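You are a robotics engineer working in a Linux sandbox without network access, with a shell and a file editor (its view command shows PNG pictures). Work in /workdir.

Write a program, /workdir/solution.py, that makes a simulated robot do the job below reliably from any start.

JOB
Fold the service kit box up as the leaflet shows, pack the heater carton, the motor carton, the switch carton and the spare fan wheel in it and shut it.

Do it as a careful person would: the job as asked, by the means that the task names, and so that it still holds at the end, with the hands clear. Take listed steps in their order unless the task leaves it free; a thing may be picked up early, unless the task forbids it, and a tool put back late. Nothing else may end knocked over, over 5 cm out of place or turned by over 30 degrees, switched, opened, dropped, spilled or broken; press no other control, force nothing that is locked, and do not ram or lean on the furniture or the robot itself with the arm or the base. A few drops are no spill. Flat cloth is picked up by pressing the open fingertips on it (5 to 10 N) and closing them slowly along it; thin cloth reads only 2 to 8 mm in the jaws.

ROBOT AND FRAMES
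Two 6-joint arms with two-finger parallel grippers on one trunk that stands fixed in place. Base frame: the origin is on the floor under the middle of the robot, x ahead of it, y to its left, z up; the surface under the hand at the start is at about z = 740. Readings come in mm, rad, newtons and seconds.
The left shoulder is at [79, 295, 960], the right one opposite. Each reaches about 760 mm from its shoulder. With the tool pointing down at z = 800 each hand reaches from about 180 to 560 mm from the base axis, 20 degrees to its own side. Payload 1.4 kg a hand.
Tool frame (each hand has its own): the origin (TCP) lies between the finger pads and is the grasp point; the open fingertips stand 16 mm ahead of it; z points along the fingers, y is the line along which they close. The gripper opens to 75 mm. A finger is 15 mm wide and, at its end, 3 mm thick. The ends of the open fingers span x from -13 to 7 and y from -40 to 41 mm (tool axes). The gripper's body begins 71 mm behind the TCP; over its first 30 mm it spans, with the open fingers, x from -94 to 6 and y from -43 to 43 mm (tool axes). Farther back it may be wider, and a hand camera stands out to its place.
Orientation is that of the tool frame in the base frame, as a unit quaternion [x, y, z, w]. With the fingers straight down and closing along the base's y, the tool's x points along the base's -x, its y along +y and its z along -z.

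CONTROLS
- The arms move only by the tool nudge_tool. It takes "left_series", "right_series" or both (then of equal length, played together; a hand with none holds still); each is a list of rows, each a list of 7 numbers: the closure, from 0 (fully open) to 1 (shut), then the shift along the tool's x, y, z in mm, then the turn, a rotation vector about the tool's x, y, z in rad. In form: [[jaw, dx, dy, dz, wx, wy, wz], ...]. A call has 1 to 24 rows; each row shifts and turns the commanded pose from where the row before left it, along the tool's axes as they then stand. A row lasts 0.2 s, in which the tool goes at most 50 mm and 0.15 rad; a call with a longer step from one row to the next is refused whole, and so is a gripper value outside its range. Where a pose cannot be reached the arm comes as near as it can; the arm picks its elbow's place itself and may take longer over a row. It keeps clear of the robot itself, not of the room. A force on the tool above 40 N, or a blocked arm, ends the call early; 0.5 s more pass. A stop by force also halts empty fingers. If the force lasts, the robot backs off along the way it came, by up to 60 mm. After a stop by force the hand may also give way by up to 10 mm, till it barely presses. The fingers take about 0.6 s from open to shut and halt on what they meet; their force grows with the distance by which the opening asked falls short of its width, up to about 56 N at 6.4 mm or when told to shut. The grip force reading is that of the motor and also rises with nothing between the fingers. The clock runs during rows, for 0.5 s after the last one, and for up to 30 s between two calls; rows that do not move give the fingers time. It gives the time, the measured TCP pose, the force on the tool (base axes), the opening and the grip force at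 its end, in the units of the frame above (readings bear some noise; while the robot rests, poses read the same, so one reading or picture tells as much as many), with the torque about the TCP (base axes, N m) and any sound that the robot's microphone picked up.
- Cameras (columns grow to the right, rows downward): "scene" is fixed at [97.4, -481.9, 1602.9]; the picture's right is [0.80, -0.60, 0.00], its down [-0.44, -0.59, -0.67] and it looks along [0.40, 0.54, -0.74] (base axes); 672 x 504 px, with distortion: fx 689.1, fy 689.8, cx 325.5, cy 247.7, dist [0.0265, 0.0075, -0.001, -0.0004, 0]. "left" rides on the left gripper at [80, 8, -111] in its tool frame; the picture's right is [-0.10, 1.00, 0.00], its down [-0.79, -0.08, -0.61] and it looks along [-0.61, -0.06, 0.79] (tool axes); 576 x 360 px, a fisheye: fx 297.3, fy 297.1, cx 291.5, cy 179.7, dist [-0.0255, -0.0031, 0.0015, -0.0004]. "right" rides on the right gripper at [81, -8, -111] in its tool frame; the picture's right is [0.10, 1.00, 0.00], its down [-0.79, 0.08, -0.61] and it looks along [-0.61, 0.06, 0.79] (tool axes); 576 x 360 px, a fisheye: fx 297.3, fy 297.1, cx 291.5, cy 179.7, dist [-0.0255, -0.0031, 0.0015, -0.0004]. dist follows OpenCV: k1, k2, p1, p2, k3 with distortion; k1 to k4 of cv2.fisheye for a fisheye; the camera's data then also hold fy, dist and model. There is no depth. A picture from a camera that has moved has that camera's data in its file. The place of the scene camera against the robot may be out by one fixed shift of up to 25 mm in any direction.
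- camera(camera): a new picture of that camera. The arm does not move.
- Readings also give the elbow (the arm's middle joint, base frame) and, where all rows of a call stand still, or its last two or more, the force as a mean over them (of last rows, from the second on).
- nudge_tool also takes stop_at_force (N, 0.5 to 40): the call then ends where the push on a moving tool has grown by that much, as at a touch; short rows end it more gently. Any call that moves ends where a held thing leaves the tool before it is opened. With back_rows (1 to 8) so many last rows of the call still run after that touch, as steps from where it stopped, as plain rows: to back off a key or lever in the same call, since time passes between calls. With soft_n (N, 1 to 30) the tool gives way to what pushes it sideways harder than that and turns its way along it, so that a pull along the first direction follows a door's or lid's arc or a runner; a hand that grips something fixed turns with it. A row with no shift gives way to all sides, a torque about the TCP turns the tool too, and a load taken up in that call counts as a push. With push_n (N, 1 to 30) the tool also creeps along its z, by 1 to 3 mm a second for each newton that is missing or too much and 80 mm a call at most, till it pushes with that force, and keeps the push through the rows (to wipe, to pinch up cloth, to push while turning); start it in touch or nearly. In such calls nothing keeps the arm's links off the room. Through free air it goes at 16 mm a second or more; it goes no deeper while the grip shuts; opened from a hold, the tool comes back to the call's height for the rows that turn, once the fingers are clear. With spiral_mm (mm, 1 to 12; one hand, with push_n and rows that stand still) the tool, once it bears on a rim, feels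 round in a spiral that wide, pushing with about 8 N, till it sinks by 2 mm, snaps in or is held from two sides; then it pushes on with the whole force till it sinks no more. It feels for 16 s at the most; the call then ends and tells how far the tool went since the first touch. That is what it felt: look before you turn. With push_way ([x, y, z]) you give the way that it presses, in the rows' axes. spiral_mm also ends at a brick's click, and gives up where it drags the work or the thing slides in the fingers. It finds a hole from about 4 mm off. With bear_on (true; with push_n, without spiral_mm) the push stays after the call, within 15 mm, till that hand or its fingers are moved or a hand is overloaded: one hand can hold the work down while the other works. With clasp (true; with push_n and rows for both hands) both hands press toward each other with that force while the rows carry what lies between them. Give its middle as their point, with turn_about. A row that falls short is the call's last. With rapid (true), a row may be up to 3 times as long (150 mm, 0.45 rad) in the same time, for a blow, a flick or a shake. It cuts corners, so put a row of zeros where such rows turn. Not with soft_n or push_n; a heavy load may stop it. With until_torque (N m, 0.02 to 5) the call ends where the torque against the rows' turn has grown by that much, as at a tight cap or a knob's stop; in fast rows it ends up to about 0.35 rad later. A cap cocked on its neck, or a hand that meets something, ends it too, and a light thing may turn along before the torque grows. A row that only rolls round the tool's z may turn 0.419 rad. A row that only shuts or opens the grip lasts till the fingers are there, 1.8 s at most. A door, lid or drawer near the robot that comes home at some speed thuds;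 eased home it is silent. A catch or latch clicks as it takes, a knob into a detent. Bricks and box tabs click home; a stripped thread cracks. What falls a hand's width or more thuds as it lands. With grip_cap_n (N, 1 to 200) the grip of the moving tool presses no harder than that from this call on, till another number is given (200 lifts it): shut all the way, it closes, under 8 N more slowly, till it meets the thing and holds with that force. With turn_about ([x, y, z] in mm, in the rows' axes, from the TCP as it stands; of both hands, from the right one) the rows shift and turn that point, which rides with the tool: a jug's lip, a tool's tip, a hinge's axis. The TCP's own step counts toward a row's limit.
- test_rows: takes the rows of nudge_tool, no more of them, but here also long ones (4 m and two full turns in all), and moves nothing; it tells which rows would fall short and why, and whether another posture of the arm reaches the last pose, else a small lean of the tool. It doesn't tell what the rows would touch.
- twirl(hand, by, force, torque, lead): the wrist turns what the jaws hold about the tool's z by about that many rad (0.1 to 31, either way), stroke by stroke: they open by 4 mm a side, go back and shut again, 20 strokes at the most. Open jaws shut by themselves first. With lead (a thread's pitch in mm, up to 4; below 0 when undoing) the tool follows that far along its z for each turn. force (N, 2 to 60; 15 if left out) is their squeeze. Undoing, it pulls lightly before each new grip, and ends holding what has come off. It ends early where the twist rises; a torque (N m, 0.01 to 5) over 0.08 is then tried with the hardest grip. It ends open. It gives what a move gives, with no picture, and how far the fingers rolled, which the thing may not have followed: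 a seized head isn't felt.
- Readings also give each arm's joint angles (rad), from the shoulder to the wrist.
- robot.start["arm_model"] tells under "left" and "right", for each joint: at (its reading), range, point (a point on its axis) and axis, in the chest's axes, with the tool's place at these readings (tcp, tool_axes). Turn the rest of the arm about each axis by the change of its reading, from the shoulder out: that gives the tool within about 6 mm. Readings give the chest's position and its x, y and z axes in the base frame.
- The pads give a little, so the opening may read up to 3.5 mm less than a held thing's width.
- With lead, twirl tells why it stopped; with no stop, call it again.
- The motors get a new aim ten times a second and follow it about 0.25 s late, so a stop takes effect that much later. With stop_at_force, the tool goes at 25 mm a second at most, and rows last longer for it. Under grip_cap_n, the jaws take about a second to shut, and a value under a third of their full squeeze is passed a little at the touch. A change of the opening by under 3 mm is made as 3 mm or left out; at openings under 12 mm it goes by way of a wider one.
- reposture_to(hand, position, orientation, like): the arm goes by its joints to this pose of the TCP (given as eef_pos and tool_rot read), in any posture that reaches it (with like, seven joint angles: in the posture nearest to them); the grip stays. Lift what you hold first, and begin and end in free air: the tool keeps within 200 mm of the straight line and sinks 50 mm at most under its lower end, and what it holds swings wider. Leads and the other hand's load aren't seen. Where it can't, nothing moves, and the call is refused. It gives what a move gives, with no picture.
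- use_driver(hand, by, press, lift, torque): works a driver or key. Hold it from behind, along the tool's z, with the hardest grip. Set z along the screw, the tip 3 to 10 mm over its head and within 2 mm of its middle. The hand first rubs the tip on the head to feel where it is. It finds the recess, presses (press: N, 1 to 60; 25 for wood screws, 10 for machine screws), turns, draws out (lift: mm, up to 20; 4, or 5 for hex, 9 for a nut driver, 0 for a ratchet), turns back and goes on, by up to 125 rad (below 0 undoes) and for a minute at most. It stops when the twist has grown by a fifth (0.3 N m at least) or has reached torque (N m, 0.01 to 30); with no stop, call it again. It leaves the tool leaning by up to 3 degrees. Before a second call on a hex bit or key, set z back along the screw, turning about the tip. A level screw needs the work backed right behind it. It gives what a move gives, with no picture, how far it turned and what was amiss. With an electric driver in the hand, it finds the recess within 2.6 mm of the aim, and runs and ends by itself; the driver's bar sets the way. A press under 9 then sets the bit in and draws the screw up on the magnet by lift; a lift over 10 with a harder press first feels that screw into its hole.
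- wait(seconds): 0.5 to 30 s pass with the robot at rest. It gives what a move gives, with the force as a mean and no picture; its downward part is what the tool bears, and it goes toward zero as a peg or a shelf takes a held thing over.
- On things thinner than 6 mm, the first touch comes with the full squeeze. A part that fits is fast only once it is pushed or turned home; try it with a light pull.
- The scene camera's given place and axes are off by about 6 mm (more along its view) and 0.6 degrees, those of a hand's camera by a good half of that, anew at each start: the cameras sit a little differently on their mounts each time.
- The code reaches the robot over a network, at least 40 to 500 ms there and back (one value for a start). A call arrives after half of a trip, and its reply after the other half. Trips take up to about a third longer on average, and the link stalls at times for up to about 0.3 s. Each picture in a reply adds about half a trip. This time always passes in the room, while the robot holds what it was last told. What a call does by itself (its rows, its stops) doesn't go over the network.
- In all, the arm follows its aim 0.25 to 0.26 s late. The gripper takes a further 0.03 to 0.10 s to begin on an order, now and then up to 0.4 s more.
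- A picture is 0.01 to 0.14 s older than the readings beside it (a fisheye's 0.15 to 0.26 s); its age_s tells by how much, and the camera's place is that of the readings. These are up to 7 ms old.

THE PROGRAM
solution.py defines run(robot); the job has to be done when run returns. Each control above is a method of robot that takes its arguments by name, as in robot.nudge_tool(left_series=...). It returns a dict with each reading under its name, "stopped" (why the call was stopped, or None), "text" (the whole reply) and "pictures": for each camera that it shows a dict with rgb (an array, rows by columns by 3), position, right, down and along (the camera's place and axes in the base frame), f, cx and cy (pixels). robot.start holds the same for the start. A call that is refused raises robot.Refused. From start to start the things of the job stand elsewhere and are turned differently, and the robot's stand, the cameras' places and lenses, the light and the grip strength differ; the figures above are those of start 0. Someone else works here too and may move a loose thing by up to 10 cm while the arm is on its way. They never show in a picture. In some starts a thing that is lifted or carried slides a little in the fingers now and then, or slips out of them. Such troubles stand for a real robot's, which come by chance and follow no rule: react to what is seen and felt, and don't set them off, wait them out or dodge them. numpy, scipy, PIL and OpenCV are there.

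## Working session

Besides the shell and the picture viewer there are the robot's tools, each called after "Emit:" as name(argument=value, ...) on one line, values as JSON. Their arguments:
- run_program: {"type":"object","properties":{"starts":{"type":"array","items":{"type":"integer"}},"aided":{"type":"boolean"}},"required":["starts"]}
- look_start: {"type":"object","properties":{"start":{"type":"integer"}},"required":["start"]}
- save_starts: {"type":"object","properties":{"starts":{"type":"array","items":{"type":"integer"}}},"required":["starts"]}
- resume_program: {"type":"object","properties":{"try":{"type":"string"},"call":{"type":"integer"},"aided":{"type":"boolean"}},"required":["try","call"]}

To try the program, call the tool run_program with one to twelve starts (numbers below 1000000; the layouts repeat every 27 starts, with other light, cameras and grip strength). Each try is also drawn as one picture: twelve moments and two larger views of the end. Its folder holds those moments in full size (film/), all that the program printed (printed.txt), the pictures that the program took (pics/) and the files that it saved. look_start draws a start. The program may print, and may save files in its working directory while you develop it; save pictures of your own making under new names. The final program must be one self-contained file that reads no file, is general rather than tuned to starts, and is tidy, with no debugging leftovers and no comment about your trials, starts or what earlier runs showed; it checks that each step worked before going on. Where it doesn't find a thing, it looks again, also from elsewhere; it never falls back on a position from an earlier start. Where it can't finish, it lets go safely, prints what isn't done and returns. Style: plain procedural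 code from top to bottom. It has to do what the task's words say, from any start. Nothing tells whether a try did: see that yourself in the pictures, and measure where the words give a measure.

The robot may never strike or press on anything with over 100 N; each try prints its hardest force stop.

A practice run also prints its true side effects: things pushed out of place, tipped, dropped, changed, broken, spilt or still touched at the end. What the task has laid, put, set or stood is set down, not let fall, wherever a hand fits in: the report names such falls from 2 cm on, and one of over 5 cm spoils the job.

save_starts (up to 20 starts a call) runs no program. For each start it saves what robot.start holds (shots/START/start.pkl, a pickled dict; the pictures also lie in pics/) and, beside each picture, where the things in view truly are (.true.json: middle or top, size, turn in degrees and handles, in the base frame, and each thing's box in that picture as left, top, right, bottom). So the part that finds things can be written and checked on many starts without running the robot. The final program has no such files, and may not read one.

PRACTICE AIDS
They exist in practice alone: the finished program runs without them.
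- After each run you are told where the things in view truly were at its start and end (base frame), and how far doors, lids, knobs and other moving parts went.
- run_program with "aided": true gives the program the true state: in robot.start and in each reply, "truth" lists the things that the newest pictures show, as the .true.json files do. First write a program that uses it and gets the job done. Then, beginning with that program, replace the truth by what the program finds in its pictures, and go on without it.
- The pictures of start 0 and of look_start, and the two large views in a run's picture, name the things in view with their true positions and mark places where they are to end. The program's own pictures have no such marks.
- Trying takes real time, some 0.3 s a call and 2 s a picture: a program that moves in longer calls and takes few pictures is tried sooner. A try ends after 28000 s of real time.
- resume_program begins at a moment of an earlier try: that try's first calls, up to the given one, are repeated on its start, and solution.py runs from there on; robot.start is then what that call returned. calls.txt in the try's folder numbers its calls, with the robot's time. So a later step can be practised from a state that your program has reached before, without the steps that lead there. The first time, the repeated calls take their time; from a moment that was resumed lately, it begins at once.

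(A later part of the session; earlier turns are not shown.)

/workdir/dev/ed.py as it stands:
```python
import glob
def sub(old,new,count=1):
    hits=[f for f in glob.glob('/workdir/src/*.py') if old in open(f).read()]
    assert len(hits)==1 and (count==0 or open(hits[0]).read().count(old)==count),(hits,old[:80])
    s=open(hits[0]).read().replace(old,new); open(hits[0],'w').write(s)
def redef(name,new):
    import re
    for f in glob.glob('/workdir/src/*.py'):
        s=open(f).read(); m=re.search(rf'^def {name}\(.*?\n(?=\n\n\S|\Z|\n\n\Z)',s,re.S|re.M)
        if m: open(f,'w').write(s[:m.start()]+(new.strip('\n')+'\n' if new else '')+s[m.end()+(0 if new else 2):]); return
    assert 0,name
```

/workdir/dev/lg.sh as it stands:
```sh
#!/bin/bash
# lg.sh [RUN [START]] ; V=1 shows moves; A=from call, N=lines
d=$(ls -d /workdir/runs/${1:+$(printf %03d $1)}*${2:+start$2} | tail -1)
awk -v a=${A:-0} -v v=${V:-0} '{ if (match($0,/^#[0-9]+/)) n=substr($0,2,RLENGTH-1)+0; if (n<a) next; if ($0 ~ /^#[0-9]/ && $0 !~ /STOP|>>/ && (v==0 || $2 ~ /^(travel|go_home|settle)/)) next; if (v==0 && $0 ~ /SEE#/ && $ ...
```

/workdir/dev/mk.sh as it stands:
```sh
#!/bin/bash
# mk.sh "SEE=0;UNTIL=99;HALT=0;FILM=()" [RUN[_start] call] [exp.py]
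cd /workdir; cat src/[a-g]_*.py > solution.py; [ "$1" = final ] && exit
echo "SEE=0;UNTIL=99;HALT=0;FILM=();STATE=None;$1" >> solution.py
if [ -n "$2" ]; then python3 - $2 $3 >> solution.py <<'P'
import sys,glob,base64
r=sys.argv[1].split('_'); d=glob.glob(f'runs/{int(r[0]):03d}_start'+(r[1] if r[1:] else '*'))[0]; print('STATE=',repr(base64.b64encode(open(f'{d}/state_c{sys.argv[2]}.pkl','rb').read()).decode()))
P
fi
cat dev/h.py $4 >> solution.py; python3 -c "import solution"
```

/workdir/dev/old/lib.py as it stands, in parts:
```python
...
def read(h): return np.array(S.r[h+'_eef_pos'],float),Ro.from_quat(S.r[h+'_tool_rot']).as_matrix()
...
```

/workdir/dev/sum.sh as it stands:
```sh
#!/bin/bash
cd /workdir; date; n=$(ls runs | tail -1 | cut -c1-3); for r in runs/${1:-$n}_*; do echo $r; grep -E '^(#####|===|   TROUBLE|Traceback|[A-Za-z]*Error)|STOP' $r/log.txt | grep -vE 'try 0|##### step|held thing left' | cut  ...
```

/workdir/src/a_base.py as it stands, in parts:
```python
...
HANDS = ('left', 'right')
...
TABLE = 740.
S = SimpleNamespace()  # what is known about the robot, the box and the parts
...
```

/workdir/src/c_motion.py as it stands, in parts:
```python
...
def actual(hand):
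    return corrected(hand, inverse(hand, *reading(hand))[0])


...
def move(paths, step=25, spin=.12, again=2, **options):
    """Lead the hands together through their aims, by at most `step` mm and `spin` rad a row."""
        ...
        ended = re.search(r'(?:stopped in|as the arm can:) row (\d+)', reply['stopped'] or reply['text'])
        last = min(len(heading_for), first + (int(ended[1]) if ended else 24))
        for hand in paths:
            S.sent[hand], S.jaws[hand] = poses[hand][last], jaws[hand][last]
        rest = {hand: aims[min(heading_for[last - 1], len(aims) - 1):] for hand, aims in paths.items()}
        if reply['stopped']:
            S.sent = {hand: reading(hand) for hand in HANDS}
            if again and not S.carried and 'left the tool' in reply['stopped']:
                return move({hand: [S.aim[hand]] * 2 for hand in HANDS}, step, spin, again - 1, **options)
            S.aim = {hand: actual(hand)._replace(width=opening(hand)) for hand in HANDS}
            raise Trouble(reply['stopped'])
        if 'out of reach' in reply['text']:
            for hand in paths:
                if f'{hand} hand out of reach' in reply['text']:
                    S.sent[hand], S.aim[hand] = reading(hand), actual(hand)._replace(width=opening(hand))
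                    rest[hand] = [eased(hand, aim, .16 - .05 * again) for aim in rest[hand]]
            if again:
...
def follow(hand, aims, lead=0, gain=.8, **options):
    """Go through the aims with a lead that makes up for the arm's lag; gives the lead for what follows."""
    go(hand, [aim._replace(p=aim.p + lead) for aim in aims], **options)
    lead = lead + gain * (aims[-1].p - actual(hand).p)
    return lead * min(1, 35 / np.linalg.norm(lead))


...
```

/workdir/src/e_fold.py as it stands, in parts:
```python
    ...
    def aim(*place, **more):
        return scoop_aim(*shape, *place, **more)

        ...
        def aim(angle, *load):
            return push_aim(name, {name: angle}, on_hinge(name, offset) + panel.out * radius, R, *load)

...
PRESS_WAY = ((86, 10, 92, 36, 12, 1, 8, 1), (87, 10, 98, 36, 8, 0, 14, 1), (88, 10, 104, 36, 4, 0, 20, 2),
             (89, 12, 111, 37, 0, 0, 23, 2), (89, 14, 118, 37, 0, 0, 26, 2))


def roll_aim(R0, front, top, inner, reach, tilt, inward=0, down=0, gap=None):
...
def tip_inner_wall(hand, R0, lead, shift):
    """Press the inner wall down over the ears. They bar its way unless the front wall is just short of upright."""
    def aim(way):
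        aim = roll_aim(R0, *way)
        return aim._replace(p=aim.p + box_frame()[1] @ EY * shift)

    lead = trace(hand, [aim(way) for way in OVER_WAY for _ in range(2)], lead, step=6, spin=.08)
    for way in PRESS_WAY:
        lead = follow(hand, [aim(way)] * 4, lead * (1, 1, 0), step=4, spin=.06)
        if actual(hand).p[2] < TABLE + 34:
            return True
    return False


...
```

```bash
cd /workdir; sed -n '/^retry from/,/^#620/p' runs/103_start25/log.txt | sed -E 's/tip_inner_wall:[0-9]+<roll_front_wall//' | cut -c1-130 | head -48; grep -n 'retry from' runs/103_start25/log.txt
```

```text
retry from 501
=== lock the front wall try 0 (call 501, step 5)
#503 travel:529<with_hold r:2,46,82 e1,1,1 F2,2,1 o0 g37 | 
#504 with_hold:1169<with_hold r:-1,45,21 e-1,0,3 F1,0,1 o0 g36 | 
#505 with_hold:1170<with_hold r:1,48,2 e1,3,-4 F1,2,19 o0 g36 | 
   OPT roll_front_wall:1512<fold_front_wall left 0.20  z28,68,-68 x96,-19,19 1 hold 0,45
#506 travel:529<roll_front_wall l:45,-126,105 e2,0,4 F-3,0,-2 o42 g0 | 
   SEE#508 look:865<roll_front_wall 408,34,-87  err [0.2, -0.1, 0.4] inner=65/71 NFE=102/83 FFE=92/82 BAD
#509 roll_front_wall:1516<fold_front_wall l:53,-100,61 e-2,-2,1 F-4,0,-1 o42 g0 | 
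#510 roll_front_wall:1517<fold_front_wall l:56,-92,46 e-2,-1,2 F0,0,2 o42 g0 | 
#511  l:60,-64,57 e1,-2,-11 F3,-3,-1 o42 g1 | front=76 top=33 inner=65 NFE=90 FFE=90
#512  l:59,-63,67 e2,-2,-10 F1,-2,-1 o42 g0 | front=79
#513  l:57,-59,64 e1,-3,-8 F2,-2,0 o42 g0 | 
#514  l:56,-59,64 e-1,-4,-5 F2,-2,0 o42 g1 | FFE=92
#515  l:56,-58,55 e-2,-6,-6 F4,-5,3 o42 g0 | NFE=87 FFE=88
#516  l:56,-58,55 e-3,-8,-6 F1,-3,3 o42 g1 | 
#517  l:56,-54,53 e-5,-6,2 F0,-3,9 o39 g0 | front=84 top=31 NFE=95 FFE=96
#518  l:56,-52,51 e-6,-5,3 F-1,-1,16 o39 g0 | front=86 inner=67 NFE=97 FFE=99
#519  l:56,-51,50 e-8,-1,4 F1,0,22 o39 g0 | front=88 NS=82 NFE=100 FS=82 FFE=102
#520  l:55,-50,49 e-10,3,9 F0,-1,28 o39 g0 | inner=70 NFE=102 FFE=104
#521  l:57,-61,45 e-10,-3,10 F-3,2,32 o36 g0 | front=81 top=39 inner=76 NS=85 NFE=88 FS=85 FFE=88
#522  l:57,-66,62 e-1,-1,-6 F-1,-2,0 o39 g0 | front=76 top=34 inner=66 NS=80 FS=80
#523  l:58,-66,62 e-1,-1,-11 F-2,-2,-3 o39 g1 | 
#524  l:58,-62,60 e-2,-2,-11 F0,-2,0 o42 g0 | 
#525  l:58,-62,61 e-2,-2,-12 F-1,-2,-3 o42 g1 | 
#526  l:57,-62,55 e-2,-5,-11 F-2,-1,-1 o42 g1 | front=74 NFE=86 FFE=86
#527  l:57,-61,56 e-3,-6,-11 F-3,0,0 o42 g0 | 
#528  l:57,-58,52 e-4,-5,1 F1,-4,9 o39 g1 | front=80 inner=68 NFE=92 FFE=92
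#529  l:56,-58,50 e-6,-5,2 F0,0,16 o39 g0 | inner=71 NS=82 FS=82
#530  l:56,-61,48 e-8,-8,3 F0,0,22 o39 g0 | front=76 top=38 inner=76 NS=85 NFE=88 FS=85 FFE=88
#531  l:56,-60,46 e-9,-9,6 F-2,0,27 o39 g0 | top=40 inner=78
#532  l:59,-62,7 e-7,-11,-28 F0,0,1 o36 g2 | front=87 top=50 inner=98 NS=88 NFE=89 FS=88 FFE=89 STOP stopped in row 3 (left hand):
   TROUBLE stopped in row 3 (left hand): the force on the tool passed its limit at 81 N (the readings are from after the stop); th
#533 withdraw:1088<back_off r:3,60,71 e5,2,-10 F-2,-1,-2 o0 g36 | inner=100
#534 travel:529<go_home r:97,305,208 e1,-4,3 F-6,2,1 o0 g36 | 
#535 go_home:547<withdraw r:98,305,209 e2,-3,4 F0,-1,0 o75 g0 | 
#536 settle:540<go_home | 
#537 withdraw:1088<back_off l:50,-61,75 e-1,-1,-9 F1,0,-1 o56 g0 | front=52 top=37 inner=69 NS=79 NFE=82 FS=78 FFE=80
#538 travel:529<go_home l:59,-248,200 e-4,3,-5 F-3,0,0 o56 g0 | 
#539 go_home:547<withdraw l:60,-248,200 e-3,3,-5 F-2,0,0 o75 g0 | 
#540 settle:540<go_home | 
   SEE#544 review:874<fold_front_wall 406,28,-86 front=77 top=21 inner=59 FS=78 err [-3.4, 1.3, 0.2] front=77/52 top=21/37 inner=5
=== lock the front wall try 1 (call 544, step 5)
=== bring the box in front of the robot try 0 (call 544, step 5)
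   OPT shift_box:1213<centre_box left 0.30 1 near side -20 z0,0,-100 x0,-100,0 39
#546 travel:529<shift_box l:92,-22,85 e1,-2,1 F5,-5,0 o56 g0 | 
   SEE#548 look:865<shift_box 409,24,-87 top=26 inner=65 err [0.1, -2.6, -0.7] front=76/52 top=26/37 NFE=102/82 FFE=89/80 BAD
#549 shift_box:1219<centre_box l:93,-20,22 e1,0,3 F1,-1,0 o56 g0 | 
38:retry from 501
```

```bash
cd /workdir; sed -n 1,345p src/d_vision.py
```

```text
# ---------------------------------------------------------------- the hand cameras

def given_mount(hand):
    """Place and axes of a hand's camera in the tool's axes."""
    picture, (p, R) = S.robot.start['pictures'][hand], reading(hand)
    axes = frame(np.array(picture['along']), np.array(picture['right']))
    return Aim((picture['position'] - p) @ R, R.T @ axes)


def ramp(values, low, high):
    return np.clip((values - low) / (high - low), 0, 1)


def as_view(hand, q, picture):
    """A picture with the joint readings that go with it, and with maps of where it shows card and table."""
    image = gaussian_filter(picture['rgb'].astype(np.float32), (.6, .6, 0))
    red, green, blue = np.log(image + 6).transpose(2, 0, 1)
    lit, warm, yellow = ramp(image.max(2), 22, 36), red - green, green - blue
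    return SimpleNamespace(
        hand=hand, q=q, image=image, lens=[picture[key] for key in ('f', 'fy', 'cx', 'cy', 'dist')],
        warmth=image[..., 0] - image[..., 1], shade=red, warm=warm, yellow=yellow,
        card=lit * ramp(warm, .08, .16) * ramp(warm - yellow / 2, .23, .17) * ramp(yellow, .12, .22),
        table=lit * ramp(-warm, .12, .25) * ramp(yellow, -.02, .06))


def snap(hand):
    call('wait', seconds=.5)  # a picture is older than its readings, and the arm is slow to settle
    return as_view(hand, inverse(hand, *reading(hand))[0], call('camera', camera=hand)['pictures'][hand])


def camera_of(view):
    tool, mount = corrected(view.hand, view.q), S.mount[view.hand]
    return Aim(tool.p + tool.R @ mount.p, tool.R @ mount.R)


def nudged(camera, change):
    return Aim(camera.p + change[:3], rotation(np.radians(change[3:])) @ camera.R)


def project(view, camera, points):
    fx, fy, cx, cy, dist = view.lens
    rays = (points - camera.p) @ camera.R
    radius = np.hypot(rays[..., 0], rays[..., 1]) + 1e-9
    angle = np.minimum(np.arctan2(radius, rays[..., 2]), 1.4)
    return (angle * np.polyval([*dist[3::-1], 1], angle ** 2) / radius)[..., None] * rays[..., :2] * (fx, fy) + (cx, cy)


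def onto_table(eye, points, height=TABLE):
    return (eye + (points - eye) * ((height - eye[2]) / np.minimum(points[:, 2] - eye[2], -1e-3))[:, None])[:, :2]


def seen_at(view, pixels, height=TABLE):
    """Where the rays through these pixels meet a level plane."""
    fx, fy, cx, cy, dist = view.lens
    flat = (pixels - (cx, cy)) / (fx, fy)
    angle = radius = np.linalg.norm(flat, axis=1) + 1e-9
    for _ in range(6):
        angle = radius / np.polyval([*dist[3::-1], 1], angle ** 2)
    camera = camera_of(view)
    rays = np.c_[flat * (np.sin(angle) / radius)[:, None], np.cos(angle)]
    return onto_table(camera.p, camera.p + rays @ camera.R.T, height)


def sample(image, pixels, order=1):
    return map_coordinates(image, [pixels[..., 1], pixels[..., 0]], order=order)


def solve(residuals, x, prior, spread, weights, tolerance, rounds=3):
    """Gauss-Newton steps that discount residuals over `tolerance`, with a normal prior on each unknown."""
    for _ in range(rounds):
        r = residuals(x)
        slopes = np.array([(residuals(x + step) - r) / .01 for step in .01 * np.eye(len(x))])
        weighted = slopes * weights / (1 + (r / tolerance) ** 2)
        x = x - np.linalg.solve(weighted @ slopes.T + np.diag(spread ** -2), weighted @ r + (x - prior) / spread ** 2)
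    return x


def strongest(strength, offsets, least):
    """The offset of the peak in each row, and whether it is a true one."""
    peak = strength.argmax(1)
    return offsets[peak], (strength.max(1) > least) & (peak > 0) & (peak < len(offsets) - 1)


def finger_outline():
    """Points on the outline of the open fingers as the camera sees them, each with its tangent and its outward side."""
    backs = np.array([(1, 3.2), (4, 3.8), (8, 4.5), (12, 5.2), (16, 5.9), (22, 7.1), (26, 7.9), (30, 9.4), (34, 11.1),
                      (38, 12.9), (42, 14.5), (46, 16.3), (51, 18.5), (56, 20.7), (61, 22.9)])
    edges = np.array([(6, -11.1), (10, -14.4), (14, -17.7), (18, -20.2), (22, -22.7), (26, -25.2), (31, -28.2),
                      (36, -31.5), (41, -34.5), (46, -37.6), (51, -42.1), (56, -45.6)])
    outline = []
    for side in (1, -1):
        for line, out in (([(5, side * (37.5 + y), -depth) for depth, y in backs], side * EY),
                          ([(x, side * 37.5, -depth) for depth, x in edges], -EX),
                          ([(5, side * y, 0) for y in (38.9, 39.2, 39.5)], UP)):
            outline += [(p, unit(tangent), out) for p, tangent in zip(line, np.gradient(np.array(line), axis=0))]
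    return np.array(outline).transpose(1, 0, 2)


def image_normals(view, camera, points, tangents, outward):
    pixels = project(view, camera, points)
    normals = (project(view, camera, points + .1 * tangents) - pixels)[:, ::-1] * (1, -1)
    normals *= np.sign(((project(view, camera, points + .1 * outward) - pixels) * normals).sum(1))[:, None]
    return pixels, normals / (np.linalg.norm(normals, axis=1)[:, None] + 1e-12)


def fit_mount(views):
    """How the camera truly sits, from the dark open fingers against the bright blank."""
    view, given = views[0], S.mount[views[0].hand]
    bright = np.max([view.image.max(2) for view in views], 0)
    points, tangents, outward = finger_outline()
    normals = image_normals(view, given, points, tangents, outward)[1]

    def contrast(change):
        pixels = project(view, nudged(given, change), points)
        return np.clip(sample(bright, pixels + 2.5 * normals) - sample(bright, pixels - 2 * normals), -40, 40).sum()

    grid = np.arange(-12, 12.1, 1.5)
    change = max((np.r_[given.R @ shift, 0, 0, 0] for shift in itertools.product(grid, grid, (-6, 0, 6))), key=contrast)
    for reach in (6, 3, 2):
        pixels, normals = image_normals(view, nudged(given, change), points, tangents, outward)
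        offsets = np.arange(-reach, reach + .01, .1)
        inner, outer = (sample(bright, pixels[:, None] + normals[:, None] * (offsets + d)[:, None]) for d in (-.75, .75))
        offset, found = strongest(outer - inner, offsets, 12)
        change = solve(lambda x: ((project(view, nudged(given, x), points) - pixels) * normals).sum(1) - offset,
                       change, 0, np.repeat([3., .3], 3), found / .4 ** 2, reach / 4)
    return nudged(given, change)


# ---------------------------------------------------------------- seeing the box

def card_model():
    """Samples of the blank: panel, point, tangent, outward side and face along every rim; panel and point within."""
    rims, fill = [], []
    for index, (name, panel) in enumerate(PANELS.items()):
        corners = np.c_[panel.outline, np.zeros(len(panel.outline))]
        for a, b in zip(corners, np.roll(corners, -1, 0)):
            count, tangent = int(np.linalg.norm(b - a) / 5), unit(b - a)
            for p in np.linspace(a, b, 2 * count + 1)[1::2]:
                tab = name == 'inner' and p[1] < -169 and 30 < abs(p[0]) < 64
                rims += [((index,) * 3, p - 3 * tab * EY + UP * CARD * (face > 0), tangent, cross(tangent, UP), face * UP)
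                         for face in (1, -1)]
        low, high = corners.min(0), corners.max(0)
        grid = np.array(list(itertools.product(*(np.linspace(a + 5, b - 5, int((b - a) / 16) + 1)
                                                 for a, b in zip(low[:2], high[:2])))))
        fill += [(index, x, y, CARD / 2) for x, y in grid[outside(grid, panel.outline) == 0]
                 if name != 'lid' or y > 175]  # the label on the lid is as green as the table
    rims, fill = np.array(rims), np.array(fill)
    return SimpleNamespace(panel=rims[:, 0, 0].astype(int), point=rims[:, 1], ways=rims[:, 2:],
                           fill_panel=fill[:, 0].astype(int), fill=fill[:, 1:])


MODEL = card_model()
NAMES = list(PANELS)


def family(names):
    """For each panel, whether it is one of these or hangs on one of them."""
    members = set(names)
    for name, panel in PANELS.items():
        members |= {name} if panel.parent in members else set()
    return np.isin(NAMES, list(members))


def loose_hinges():
    return [name for name in NAMES[1:] if not (S.latched and name in LOCKED)]


def placed(pose, angles):
    """Axes and shift of every panel in the base frame."""
    origin, axes = box_frame(pose)
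    turns, shifts = zip(*folded(angles).values())
    return axes @ np.array(turns), origin + np.array(shifts) @ axes.T


def carried_by(places, panel, points):
    return np.einsum('kij,kj->ki', places[0][panel], points) + places[1][panel]


def visible_rims(view, camera, places, chosen):
    """Rim samples of the chosen panels that stand out against something farther away: their indices, pixels and
    outward normals in the picture, and whether what lies behind them is card."""
    index = np.flatnonzero(chosen[MODEL.panel])
    points = carried_by(places, MODEL.panel[index], MODEL.point[index])
    tangent, out, face = np.einsum('kij,knj->nki', places[0][MODEL.panel[index]], MODEL.ways[index])
    rays = points - camera.p
    keep = (rays * out).sum(1) * (rays * face).sum(1) < 0
    index, points, rays, tangent, outward = index[keep], points[keep], rays[keep], tangent[keep], (out + face)[keep]
    aside = np.cross(tangent, rays)
    step = np.maximum(3.2, np.linalg.norm(rays, axis=1) / 140)
    aside *= (np.sign((aside * outward).sum(1)) * step / np.linalg.norm(aside, axis=1))[:, None]
    hidden, backed = np.zeros((2, len(index)), bool)
    for axes, shift, panel in zip(*places, PANELS.values()):
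        eye, beside = (camera.p - shift) @ axes - UP * CARD / 2, (rays + aside) @ axes
        depth = -eye[2] / beside[:, 2]
        hit = (depth > 0) & (outside(eye[:2] + depth[:, None] * beside[:, :2], panel.outline) < 2)
        hidden |= hit & ((depth < 1) | (abs(eye[2] + rays @ axes[:, 2]) < 4.5))
        backed |= hit
    pixels, normals = image_normals(view, camera, points[~hidden], tangent[~hidden], aside[~hidden])
    return index[~hidden], pixels, normals, backed[~hidden]


def rim_strength(view, pixels, normals, backed, offsets):
    """How much the picture looks like each rim at these offsets along its normal (1 is a clear edge), and whether it
    shows card or table there at all."""
    def beside(image, distance):
        return sample(image, pixels[:, None] + normals[:, None] * (offsets + distance)[:, None])

    card_in, card_out, table_out = beside(view.card, -2), beside(view.card, 2.5), beside(view.table, 2.5)
    on_table = (beside(view.warmth, -.75) - beside(view.warmth, .75)) / 20 * table_out
    on_card = abs(beside(view.shade, -.75) - beside(view.shade, .75)) / .1 * card_out
    known = np.minimum(card_in + beside(view.table, -2), card_out + table_out)
    return np.where(backed[:, None], on_card, on_table) * card_in, known


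def agreement(views, cameras, pose, angles, chosen):
    """How many samples of the chosen panels the pictures bear out, and how many they speak against."""
    places, found, missed = placed(pose, angles), 0, 0
    within = chosen[MODEL.fill_panel]
    for view, camera in zip(views, cameras):
        _, pixels, normals, backed = visible_rims(view, camera, places, chosen)
        strength, known = rim_strength(view, pixels, normals, backed, np.array([-1., 0, 1]))
        support, weight = np.clip(strength.max(1, initial=0), 0, 1), np.where(backed, .5, 1) * known[:, 1]
        fill = project(view, camera, carried_by(places, MODEL.fill_panel[within], MODEL.fill[within]))
        found += weight @ support
        missed += weight @ (1 - support) + 6 * sample(view.table, fill).sum()
    return found, missed


def refine(views, cameras, pose, angles, reaches, chosen, slack=1):
    """Draw the rims of the chosen panels onto the edges in the pictures, looking `reaches` pixels far in turn.
    The pose, the hinges and the cameras give way; `slack` is how little the cameras' places are trusted."""
    hinges = [name for name in loose_hinges() if chosen[NAMES.index(name)] and slack == 1]
    start = np.r_[pose, [angles[name] for name in hinges], np.zeros(6 * len(views))]
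    spread = np.r_[15, 15, 5, [4] * len(hinges), np.tile(np.repeat([1., .25], 3) * slack, len(views))]

    def unpack(x):
        changes = x[3 + len(hinges):].reshape(-1, 6)
        return list(map(nudged, cameras, changes)), x[:3], {**angles, **dict(zip(hinges, x[3:]))}

    def residuals(x):
        moved, *state = unpack(x)
        places = placed(*state)
        return np.concatenate([
            ((project(view, camera, carried_by(places, MODEL.panel[index], MODEL.point[index])) - target) * normals).sum(1)
            for view, camera, (index, target, normals, _) in zip(views, moved, matches)])

    x = start
    for reach in reaches:
        moved, *state = unpack(x)
        matches, offsets = [], np.linspace(-reach, reach, 33 + 4 * (reach > 8) * reach)
        for view, camera in zip(views, moved):
            index, pixels, normals, backed = visible_rims(view, camera, placed(*state), chosen)
            offset, found = strongest(rim_strength(view, pixels, normals, backed, offsets)[0], offsets, .5)
            found &= ~backed | (reach < 5)
            matches.append((index[found], (pixels + normals * offset[:, None])[found], normals[found],
                            np.where(backed[found], .1, .5)))
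        x = solve(residuals, x, start, spread, np.concatenate([match[3] for match in matches]), reach / 3)
    return unpack(x)


def search_poses(views, centre, spans, steps):
    """Poses round `centre`, ordered by how well the box then lies on card in the pictures rather than on table."""
    fill = carried_by(placed((0, 0, 0), S.angles), MODEL.fill_panel, MODEL.fill)[::2]
    xs, ys, headings = (middle + np.arange(-span, span + 1, step) for middle, span, step in zip(centre, spans, steps))
    shifts, scored = np.array(list(itertools.product(xs, ys, [0]))), []
    for heading in headings:
        points = shifts[:, None] + fill @ turn(UP, heading).T
        score = sum(sample(view.card - 1.5 * view.table, project(view, camera_of(view), points), 0).sum(1)
                    for view in views)
        scored.append((score.max(), np.r_[shifts[score.argmax(), :2], heading]))
    return [pose for _, pose in sorted(scored, key=lambda entry: -entry[0])]


EVERYTHING = family(['floor'])


def fit_box(views, pose, unsure):
    cameras, angles = [camera_of(view) for view in views], dict(S.angles)
    unsure = [name for name in loose_hinges() if name in unsure]
    sure = ~family(unsure) if len(unsure) < 8 else EVERYTHING
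    cameras, pose, angles = refine(views, cameras, pose, angles, (16, 8, 4), sure)
    for name in unsure:
        def merit(angle):
            found, missed = agreement(views, cameras, pose, {**angles, name: angle}, family([name]))
            return found - .4 * missed - abs(angle - angles[name]) / 12

        angles[name] = max(np.arange(-3., 125 if name in WINGS + ['inner', 'flap'] else 103, 2.5), key=merit)
    fitted, pose, angles = refine(views, [camera_of(view) for view in views], pose, angles, (6, 4, 2), EVERYTHING)
    return pose, angles, *agreement(views, fitted, pose, angles, EVERYTHING)


def see_box(views, unsure=()):
    """Update the box's pose and hinge angles; of the hinges in `unsure` little is known beforehand."""
    fit = fit_box(views, S.pose, unsure)
    if fit[2] < 1.2 * fit[3]:
        pose = search_poses(views, S.pose, (130, 130, 40), (10, 10, 5))[0]
        fit = max(fit, fit_box(views, pose, unsure), key=lambda fit: fit[2] - .4 * fit[3])
    carried = [name for name, pose in S.parts.items() if in_tray(pose[None, :3])]
    before = box_frame(), S.pose[2]
    S.pose, S.angles = fit[:2]
    for name in carried:
        (origin, axes), heading = before
        S.parts[name] = np.r_[in_box((S.parts[name][:3] - origin) @ axes, axes).p, S.parts[name][3] + S.pose[2] - heading]


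def look(hand, unsure=()):
    """Look at the box from where the hand is."""
    pose = S.pose
    see_box([snap(hand)], unsure)
    if abs(offset_to(pose) * (1, 1, 2.5)).max() > 30:
        raise Trouble('the box has moved')


def review(unsure=()):
    """Look at the box from both sides, with both hands out of the way."""
    for hand in HANDS:
        go_home(hand)
    see_box([snap(hand) for hand in HANDS], unsure)


# ---------------------------------------------------------------- seeing the parts

def colour_patches(name, view):
    """Outlines of the patches that have a part's colour, in pixels, and where along them table or card lies beyond.
    The wheel's white ring is sought at several levels of brightness."""
    ground, blue = view.card + view.table > .5, view.image[..., 2]
    mask = PARTS[name].colour(view.warm, view.yellow) & (view.image.max(2) > 22)
    usual = np.median(blue[ground]) if ground.any() else 255
    open_air = cv2.dilate(cv2.erode(np.uint8(ground), np.ones((3, 3))), np.ones((11, 11)))
    for level in (1.2, 1.55, 1.9, 2.3) if name == WHEEL else (0,):
        patches = cv2.morphologyEx(np.uint8(mask & (blue > level * usual)), cv2.MORPH_CLOSE, np.ones((3, 3)))
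        for contour in cv2.findContours(patches, cv2.RETR_EXTERNAL, cv2.CHAIN_APPROX_NONE)[0]:
            pixels = contour[::1 + len(contour) // 150, 0]
            free = open_air[pixels[:, 1], pixels[:, 0]] & ((pixels > 0) & (pixels < np.array(blue.shape[::-1]) - 1)).all(1)
            if free.sum() > 24 and cv2.contourArea(cv2.convexHull(contour)) > 80:
                yield pixels.astype(float), free > 0


def silhouette(name, size, pose, eye):
    """The outline of a carton, or of the wheel's top, cast from the eye onto the level of its foot."""
    corners = ([(cos(a) / 2, sin(a) / 2, 1) for a in range(0, 360, 15)] if name == WHEEL else
               list(itertools.product((-.5, .5), (-.5, .5), (0, 1))))
    flat = onto_table(eye, np.multiply(corners, size) @ turn(UP, pose[3]).T + pose[:3], pose[2])
    return flat[cv2.convexHull(np.float32(flat), returnPoints=False)[:, 0]]
```

```bash
cd /workdir; cat > /tmp/e.py <<'E'
exec(open('/workdir/dev/ed.py').read())
sub("""                return move({hand: [S.aim[hand]] * 2 for hand in HANDS}, step, spin, again - 1, **options)""",
"""                return move({hand: rest.get(hand, []) + [S.aim[hand]] for hand in HANDS}, step, spin, again - 1, **options)""")
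sub("""    for way in PRESS_WAY:
        lead = follow(hand, [aim(way)] * 4, lead * (1, 1, 0), step=4, spin=.06)
        if actual(hand).p[2] < TABLE + 34:
            return True
    return False""","""    for way, barred in zip(PRESS_WAY, BARRED_ABOVE):
        lead = follow(hand, [aim(way)] * 4, lead * (1, 1, 0), step=4, spin=.06)
        height = actual(hand).p[2] - TABLE
        if not 34 < height < barred:
            break
    return height <= 34""")
sub("""(89, 14, 118, 37, 0, 0, 26, 2))
""","""(89, 14, 118, 37, 0, 0, 26, 2))
BARRED_ABOVE = 70, 60, 47, 43, 34  # a fingertip still higher than this after each press is held up by the ears
""")
E
python3 /tmp/e.py; dev/mk.sh "SEE=2;HALT=0;UNTIL=99;FILM=()"
```

```text
(no output)
```

Emit:
run_program(starts=[8,25], aided=true)

```text
start 8: the program ran to its end; ended at 1123 s after 669 calls; force stops 1, the hardest at 40 N; side effects: none; picture: runs/104_start8/film.png
truly, at the start (base frame, mm): service kit box middle [424.0, 187.0, 741.0], turned 26.0 degrees; heater carton middle [595.0, 535.0, 753.0], turned -94.0 degrees; service kit box inside top [423.0, 188.0, 743.0], turned 26.0 degrees; motor carton middle [645.0, 148.0, 753.0], turned -15.0 degrees; switch carton middle [486.0, -315.0, 751.0], turned 115.0 degrees; spare fan wheel middle [346.0, -251.0, 748.0], turned 64.0 degrees; service kit box back wall middle [382.0, 271.0, 741.0], turned to -0.0 degrees (shut 90.0, open 0.0); service kit box lid middle [343.0, 350.0, 741.0], turned to -0.0 degrees (shut 90.0, open 0.0); service kit box left back ear middle [283.0, 221.0, 741.0], turned to 0.0 degrees (shut 90.0, open 0.0); service kit box left lid wing middle [252.0, 309.0, 741.0], turned to 0.0 degrees (shut 90.0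, open 0.0); service kit box right back ear middle [482.0, 319.0, 741.0], turned to 0.0 degrees (shut 90.0, open 0.0); service kit box left side middle [324.0, 138.0, 741.0], turned to 0.0 degrees (shut 90.0, open 0.0); service kit box right lid wing middle [432.0, 397.0, 741.0], turned to 0.0 degrees (shut 90.0, open 0.0); service kit box lid flap middle [306.0, 426.0, 741.0], turned to 0.0 degrees (shut 90.0, open 0.0); service kit box right side middle [523.0, 236.0, 741.0], turned to -0.0 degrees (shut 90.0, open 0.0); service kit box front wall middle [465.0, 102.0, 741.0], turned to -0.0 degrees (shut 90.0, open 0.0)
truly, at the end (base frame, mm): service kit box middle [400.0, -34.0, 742.0], turned -9.0 degrees; heater carton middle [595.0, 535.0, 753.0], turned -94.0 degrees; service kit box inside top [400.0, -32.0, 743.0], turned -9.0 degrees; motor carton middle [605.0, 348.0, 753.0], turned 0.0 degrees; switch carton middle [486.0, -315.0, 751.0], turned 115.0 degrees; spare fan wheel middle [336.0, -350.0, 748.0], turned 66.0 degrees; service kit box lid flap middle [443.0, 227.0, 770.0], turned to 0.0 degrees (shut 90.0, open 0.0); service kit box left lid wing middle [331.0, 164.0, 759.0], turned to 0.1 degrees (shut 90.0, open 0.0); service kit box inner wall middle [378.0, -168.0, 763.0], turned to 64.2 degrees (shut 90.0, open 0.0); service kit box left front ear middle [308.0, -110.0, 769.0], turned to 32.2 degrees (shut 90.0, open 0.0); service kit box wall top middle [380.0, -154.0, 742.0], turned to -1.2 degrees (shut 90.0, open 0.0); service kit box lid middle [429.0, 145.0, 758.0], turned to -1.1 degrees (shut 90.0, open 0.0); service kit box front wall middle [385.0, -126.0, 742.0], turned to 0.1 degrees (shut 90.0, open 0.0); service kit box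 right front ear middle [452.0, -114.0, 772.0], turned to 80.3 degrees (shut 90.0, open 0.0); yellow banded nozzle middle [320.0, -500.0, 763.0], turned -90.0 degrees; service kit box left back ear middle [345.0, 47.0, 772.0], turned to 80.0 degrees (shut 90.0, open 0.0)
truly, parts that move: service kit box back wall turns from 90 (shut) to 0 (open) degrees: -0 at the start, -1.7 to 16.5 on the way, 9.1 at the end; service kit box lid turns from 90 (shut) to 0 (open) degrees: -0 at the start, -1.1 to 0.2 on the way, -1.1 at the end; service kit box left back ear turns from 90 (shut) to 0 (open) degrees: 0 at the start, -0.7 to 153.9 on the way, 80 at the end; service kit box left lid wing turns from 90 (shut) to 0 (open) degrees: 0 at the start, 0 to 0.1 on the way, 0.1 at the end; service kit box right back ear turns from 90 (shut) to 0 (open) degrees: 0 at the start, -1.2 to 152.8 on the way, 65.1 at the end; service kit box left side turns from 90 (shut) to 0 (open) degrees: 0 at the start, 0 to 121.3 on the way, 74.1 at the end; service kit box right lid wing turns from 90 (shut) to 0 (open) degrees: 0 at the start, 0 to 0.9 on the way, 0.9 at the end; service kit box lid flap turns from 90 (shut) to 0 (open) degrees: 0 at the start, 0 to 0 on the way, 0 at the end
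Could not move the spare fan wheel out of the way this time: the spare fan wheel is no longer there
Could not lock the front wall this time: the inner wall did not come down
The right hand is hindered: stopped in row 8 (left hand): the force on the tool passed its limit at 40 N (the readings are from after the stop); the commanded pose is now the measured one
Could not lock the front wall this time: the inner wall did not come down
Could not lock the front wall this time: the inner wall did not come down
Could not lock the front wall this time: the inner wall did not come down

start 25: the program ran to its end; ended at 1732 s after 996 calls; force stops 0; side effects: none; picture: runs/104_start25/film.png
truly, at the start (base frame, mm): service kit box middle [519.0, 36.0, 741.0], turned 114.0 degrees; heater carton middle [375.0, 425.0, 753.0], turned 74.0 degrees; service kit box inside top [517.0, 35.0, 743.0], turned 114.0 degrees; motor carton middle [588.0, 378.0, 753.0], turned 171.0 degrees; switch carton middle [598.0, -238.0, 751.0], turned 86.0 degrees; spare fan wheel middle [324.0, -224.0, 748.0], turned -99.0 degrees; service kit box lid middle [352.0, -39.0, 741.0], turned to -0.0 degrees (shut 90.0, open 0.0); service kit box lid flap middle [276.0, -73.0, 741.0], turned to 0.0 degrees (shut 90.0, open 0.0); service kit box left lid wing middle [391.0, -131.0, 741.0], turned to 0.0 degrees (shut 90.0, open 0.0); service kit box right lid wing middle [309.0, 52.0, 741.0], turned to 0.0 degrees (shut 90.0, open 0.0); service kit box back wall middle [433.0, -2.0, 741.0], turned to -0.0 degrees (shut 90.0, open 0.0); service kit box right back ear middle [388.0, 99.0, 741.0], turned to 0.0 degrees (shut 90.0, open 0.0); service kit box left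 back ear middle [479.0, -103.0, 741.0], turned to 0.0 degrees (shut 90.0, open 0.0); service kit box right side middle [473.0, 137.0, 741.0], turned to 0.0 degrees (shut 90.0, open 0.0); service kit box right front ear middle [560.0, 176.0, 741.0], turned to -0.0 degrees (shut 90.0, open 0.0); service kit box left side middle [564.0, -66.0, 741.0], turned to -0.0 degrees (shut 90.0, open 0.0)
truly, at the end (base frame, mm): service kit box middle [399.0, 60.0, 741.0], turned 177.0 degrees; service kit box wall top middle [403.0, 126.0, 791.0], turned to 85.0 degrees (shut 90.0, open 0.0); service kit box front wall middle [403.0, 129.0, 766.0], turned to 89.4 degrees (shut 90.0, open 0.0); service kit box inner wall middle [402.0, 122.0, 767.0], turned to 94.1 degrees (shut 90.0, open 0.0); service kit box right side middle [312.0, 65.0, 766.0], turned to 89.7 degrees (shut 90.0, open 0.0); service kit box right lid wing middle [319.0, 60.0, 769.0], turned to 96.8 degrees (shut 90.0, open 0.0); service kit box lid middle [398.0, 53.0, 787.0], turned to 95.3 degrees (shut 90.0, open 0.0); yellow banded nozzle middle [320.0, -550.0, 763.0], turned -90.0 degrees; service kit box left side middle [485.0, 55.0, 766.0], turned to 89.8 degrees (shut 90.0, open 0.0); service kit box back wall middle [395.0, -10.0, 766.0], turned to 87.7 degrees (shut 90.0, open 0.0); blue banded nozzle middle [395.0, -590.0, 767.0], turned -90.0 degrees; red banded nozzle middle [320.0, -630.0, 767.0], turned -90.0 degrees; green banded nozzle middle [395.0, -680.0, 770.0], turned -90.0 degrees
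truly, parts that move: service kit box lid turns from 90 (shut) to 0 (open) degrees: -0 at the start, -1.9 to 95.3 on the way, 95.3 at the end; service kit box lid flap turns from 90 (shut) to 0 (open) degrees: 0 at the start, 0 to 118.3 on the way, 84.4 at the end; service kit box left lid wing turns from 90 (shut) to 0 (open) degrees: 0 at the start, 0 to 172 on the way, 97.8 at the end; service kit box right lid wing turns from 90 (shut) to 0 (open) degrees: 0 at the start, 0 to 172 on the way, 96.8 at the end; service kit box back wall turns from 90 (shut) to 0 (open) degrees: -0 at the start, -2.6 to 90.7 on the way, 87.7 at the end; service kit box right back ear turns from 90 (shut) to 0 (open) degrees: 0 at the start, -0.6 to 172 on the way, 89.5 at the end; service kit box left back ear turns from 90 (shut) to 0 (open) degrees: 0 at the start, -1.3 to 165.8 on the way, 89.7 at the end; service kit box right side turns from 90 (shut) to 0 (open) degrees: 0 at the start, 0 to 127.6 on the way, 89.7 at the end
Could not pack the heater carton this time: the heater carton has been moved
```

```bash
cd /workdir; dev/sum.sh; grep -n 'step [45]' runs/104_start8/log.txt | head; V=1 A=$(grep -m1 '##### step 5' runs/104_start8/log.txt | sed -E 's/.*call ([0-9]+).*/\1/') N=48 dev/lg.sh 104 8
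```

```text
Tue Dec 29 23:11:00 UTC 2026
runs/104_start25
   TROUBLE the heater carton has been moved
=== pack the heater carton try 1 (call 809, step 8)
=== pack the switch carton try 1 (call 893, step 8)
##### END 991 t=1708
runs/104_start8
   TROUBLE the spare fan wheel is no longer there
=== move the spare fan wheel out of the way try 1 (call 105, step 1)
=== fold the inner try 1 (call 233, step 3)
   TROUBLE the inner wall did not come down
#530 travel:529<go_home r:22,-174,162 e-33,70,-43 F-1,1,0 o1 g0 | back=8 NS=57 NFE=31 FBE=65 STOP stopped in row 8 (left hand): th
=== lock the front wall try 1 (call 542, step 5)
=== bring the box in front of the robot try 1 (call 560, step 5)
   TROUBLE the inner wall did not come down
=== lock the front wall try 2 (call 606, step 5)
   TROUBLE the inner wall did not come down
=== lock the front wall try 3 (call 639, step 5)
   TROUBLE the inner wall did not come down
##### FAILED GiveUp('lock the front wall')
294:##### step 4 fold the ears (call 354) t=578
295:=== fold the near back ear try 0 (call 354, step 4)
319:=== fold the far back ear try 0 (call 381, step 4)
343:=== fold the near front ear try 0 (call 408, step 4)
367:=== fold the far front ear try 0 (call 435, step 4)
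391:=== fold the near side try 0 (call 462, step 4)
410:=== fold the far side try 0 (call 484, step 4)
429:##### step 5 fold the front wall (call 506) t=851
430:=== lock the front wall try 0 (call 506, step 5)
464:=== lock the front wall try 1 (call 542, step 5)
#509 with_hold<with_hold l:-1,44,20 e-1,-1,4 F0,1,3 o0 g38
#510 with_hold<with_hold l:5,50,-1 e5,5,-4 F3,2,20 o0 g38
   OPT roll_front_wall<fold_front_wall right 0.20  z28,68,-68 x96,-19,19 1 hold 0,45
   SEE#513 look<roll_front_wall 398,-39,87  err [-4.3, -3.5, 0.9] top=11/0 inner=21/34 BAD
#514 roll_front_wall<fold_front_wall r:58,-176,16 e0,0,2 F1,0,1 o0 g35
#515 roll_front_wall<fold_front_wall r:58,-159,14 e0,-1,0 F-2,0,0 o0 g35
#516 roll_front_wall<fold_front_wall r:58,-139,39 e0,-1,-2 F1,-1,-3 o0 g35 | front=8 top=5 inner=48
#517 roll_front_wall<fold_front_wall r:57,-117,55 e0,-1,-5 F-6,-2,-4 o0 g35 | front=18 top=10 inner=64
#518 roll_front_wall<fold_front_wall r:58,-94,65 e0,-2,-8 F0,-4,1 o0 g35 | front=26 top=12 inner=78
#519 roll_front_wall<fold_front_wall r:58,-90,63 e0,-5,-5 F2,-3,3 o34 g1 | front=24
#520 tip_inner_wall<roll_front_wall r:57,-67,65 e0,-6,-7 F0,-5,1 o41 g1 | front=34 inner=99
#521 tip_inner_wall<roll_front_wall r:58,-64,67 e0,-7,-8 F1,-4,-1 o41 g1 | inner=101
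#522 tip_inner_wall<roll_front_wall r:58,-58,62 e0,-6,-7 F-2,-2,0 o41 g1 | front=33 inner=106
#523 tip_inner_wall<roll_front_wall r:58,-58,62 e0,-6,-6 F1,-3,1 o41 g1
#524 tip_inner_wall<roll_front_wall r:58,-59,52 e1,-10,-9 F7,-4,2 o41 g1 | front=25 inner=112
#525 tip_inner_wall<roll_front_wall r:58,-57,54 e1,-11,-10 F4,-5,2 o41 g1
#526 tip_inner_wall<roll_front_wall r:58,-57,35 e1,-12,-16 F1,-2,2 o41 g1 | front=15 inner=133
#527 tip_inner_wall<roll_front_wall r:55,-58,18 e-2,-15,-30 F3,-1,3 o41 g0 | front=7 top=9 inner=152
#528 roll_front_wall<fold_front_wall r:54,-61,16 e-4,-1,-6 F1,-1,4 o2 g51 | front=13 top=-0 inner=82 NFE=89
   TROUBLE the inner wall did not come down
#529 withdraw<back_off r:42,-75,72 e-6,-13,-24 F6,-6,-8 o4 g10 | back=16 NS=55 NFE=75
#530 travel<go_home r:22,-174,162 e-33,70,-43 F-1,1,0 o1 g0 | back=8 NS=57 NFE=31 FBE=65 STOP stopped in row 8 (left hand): the force on the tool pass
#531 withdraw<back_off l:1,28,75 e6,5,-10 F0,0,-2 o0 g0
#535 withdraw<back_off r:21,-187,235 e2,-1,-4 F0,1,-1 o1 g0
   SEE#542 review<fold_front_wall 442,-91,121 front=81 top=29 back=7 lid=3 NS=64 NFE=87 FS=78 FFE=102 FBE=63 FW=4 err [-2.8, 4.3, 0.3] front=81/0 top=
=== lock the front wall try 1 (call 542, step 5)
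=== bring the box in front of the robot try 0 (call 542, step 5)
   OPT shift_box<centre_box right 0.30 1 near side -20 z0,0,-100 x0,-100,0 34
   SEE#547 look<shift_box 438,-84,122 top=26 NS=61 NW=-2 FS=82 FBE=72 FW=9 err [-6.1, 10.6, 1.1] front=81/0 top=26/-1 NFE=87/32 FFE=102/80 FBE=72/65 F
#548 shift_box<centre_box r:100,-21,21 e-1,-1,2 F-1,1,1 o56 g0
#549 shift_box<centre_box r:89,-20,24 e-12,0,5 F-1,0,2 o2 g50 | NS=86
#550 shift_box<centre_box r:85,98,27 e-1,-5,4 F2,-1,1 o2 g50
#551 shift_box<centre_box r:85,101,27 e-1,-6,4 F6,-3,4 o2 g50
#552 shift_box<centre_box r:89,-20,23 e-1,-2,1 F1,-1,0 o56 g0 | NS=74
#553 shift_box<centre_box r:87,-22,86 e0,-2,-2 F-1,-1,-2 o56 g0
   SEE#560 review 399,-51,82 front=78 inner=75 flap=-2 NS=74 NW=2 FS=81 FW=2 err [-1.2, -0.2, 0.8] front=78/0 top=28/-1 inner=75/64 NFE=87/32 FFE=102/
=== bring the box in front of the robot try 1 (call 560, step 5)
   OPT shift_box<centre_box left 0.30 1 near side -20 z0,0,-100 x0,100,0 43
   SEE#564 look<shift_box 397,-53,81 front=85 top=34 NS=79 FS=72 err [-3.6, -2, 0.4] front=85/0 top=34/-1 inner=77/64 NS=79/74 NFE=87/32 FFE=100/80 FB
#565 shift_box<centre_box l:92,-22,22 e0,-2,2 F0,-1,1 o56 g0
#566 shift_box<centre_box l:89,-23,23 e-3,-3,3 F1,0,1 o2 g50 | NS=89
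#567 shift_box<centre_box l:85,-5,21 e-1,-3,-1 F-2,-4,-1 o2 g50
#568 shift_box<centre_box l:85,-4,22 e-1,-4,-1 F-5,-6,-1 o2 g50
#569 shift_box<centre_box l:88,-18,20 e1,0,-2 F-1,0,0 o55 g0 | NS=74
#570 shift_box<centre_box l:87,-18,82 e0,2,-5 F4,2,-3 o55 g0
   SEE#577 review 398,-34,82 front=70 NS=74 FS=82 err [-2.5, -0.6, 0.8] front=70/0 top=32/-1 inner=80/64 NFE=87/32 FFE=100/80 BAD
#580 with_hold<with_hold l:-1,43,21 e-1,-2,4 F0,0,0 o0 g37
#581 with_hold<with_hold l:4,49,-2 e4,4,-7 F2,1,18 o0 g37
```

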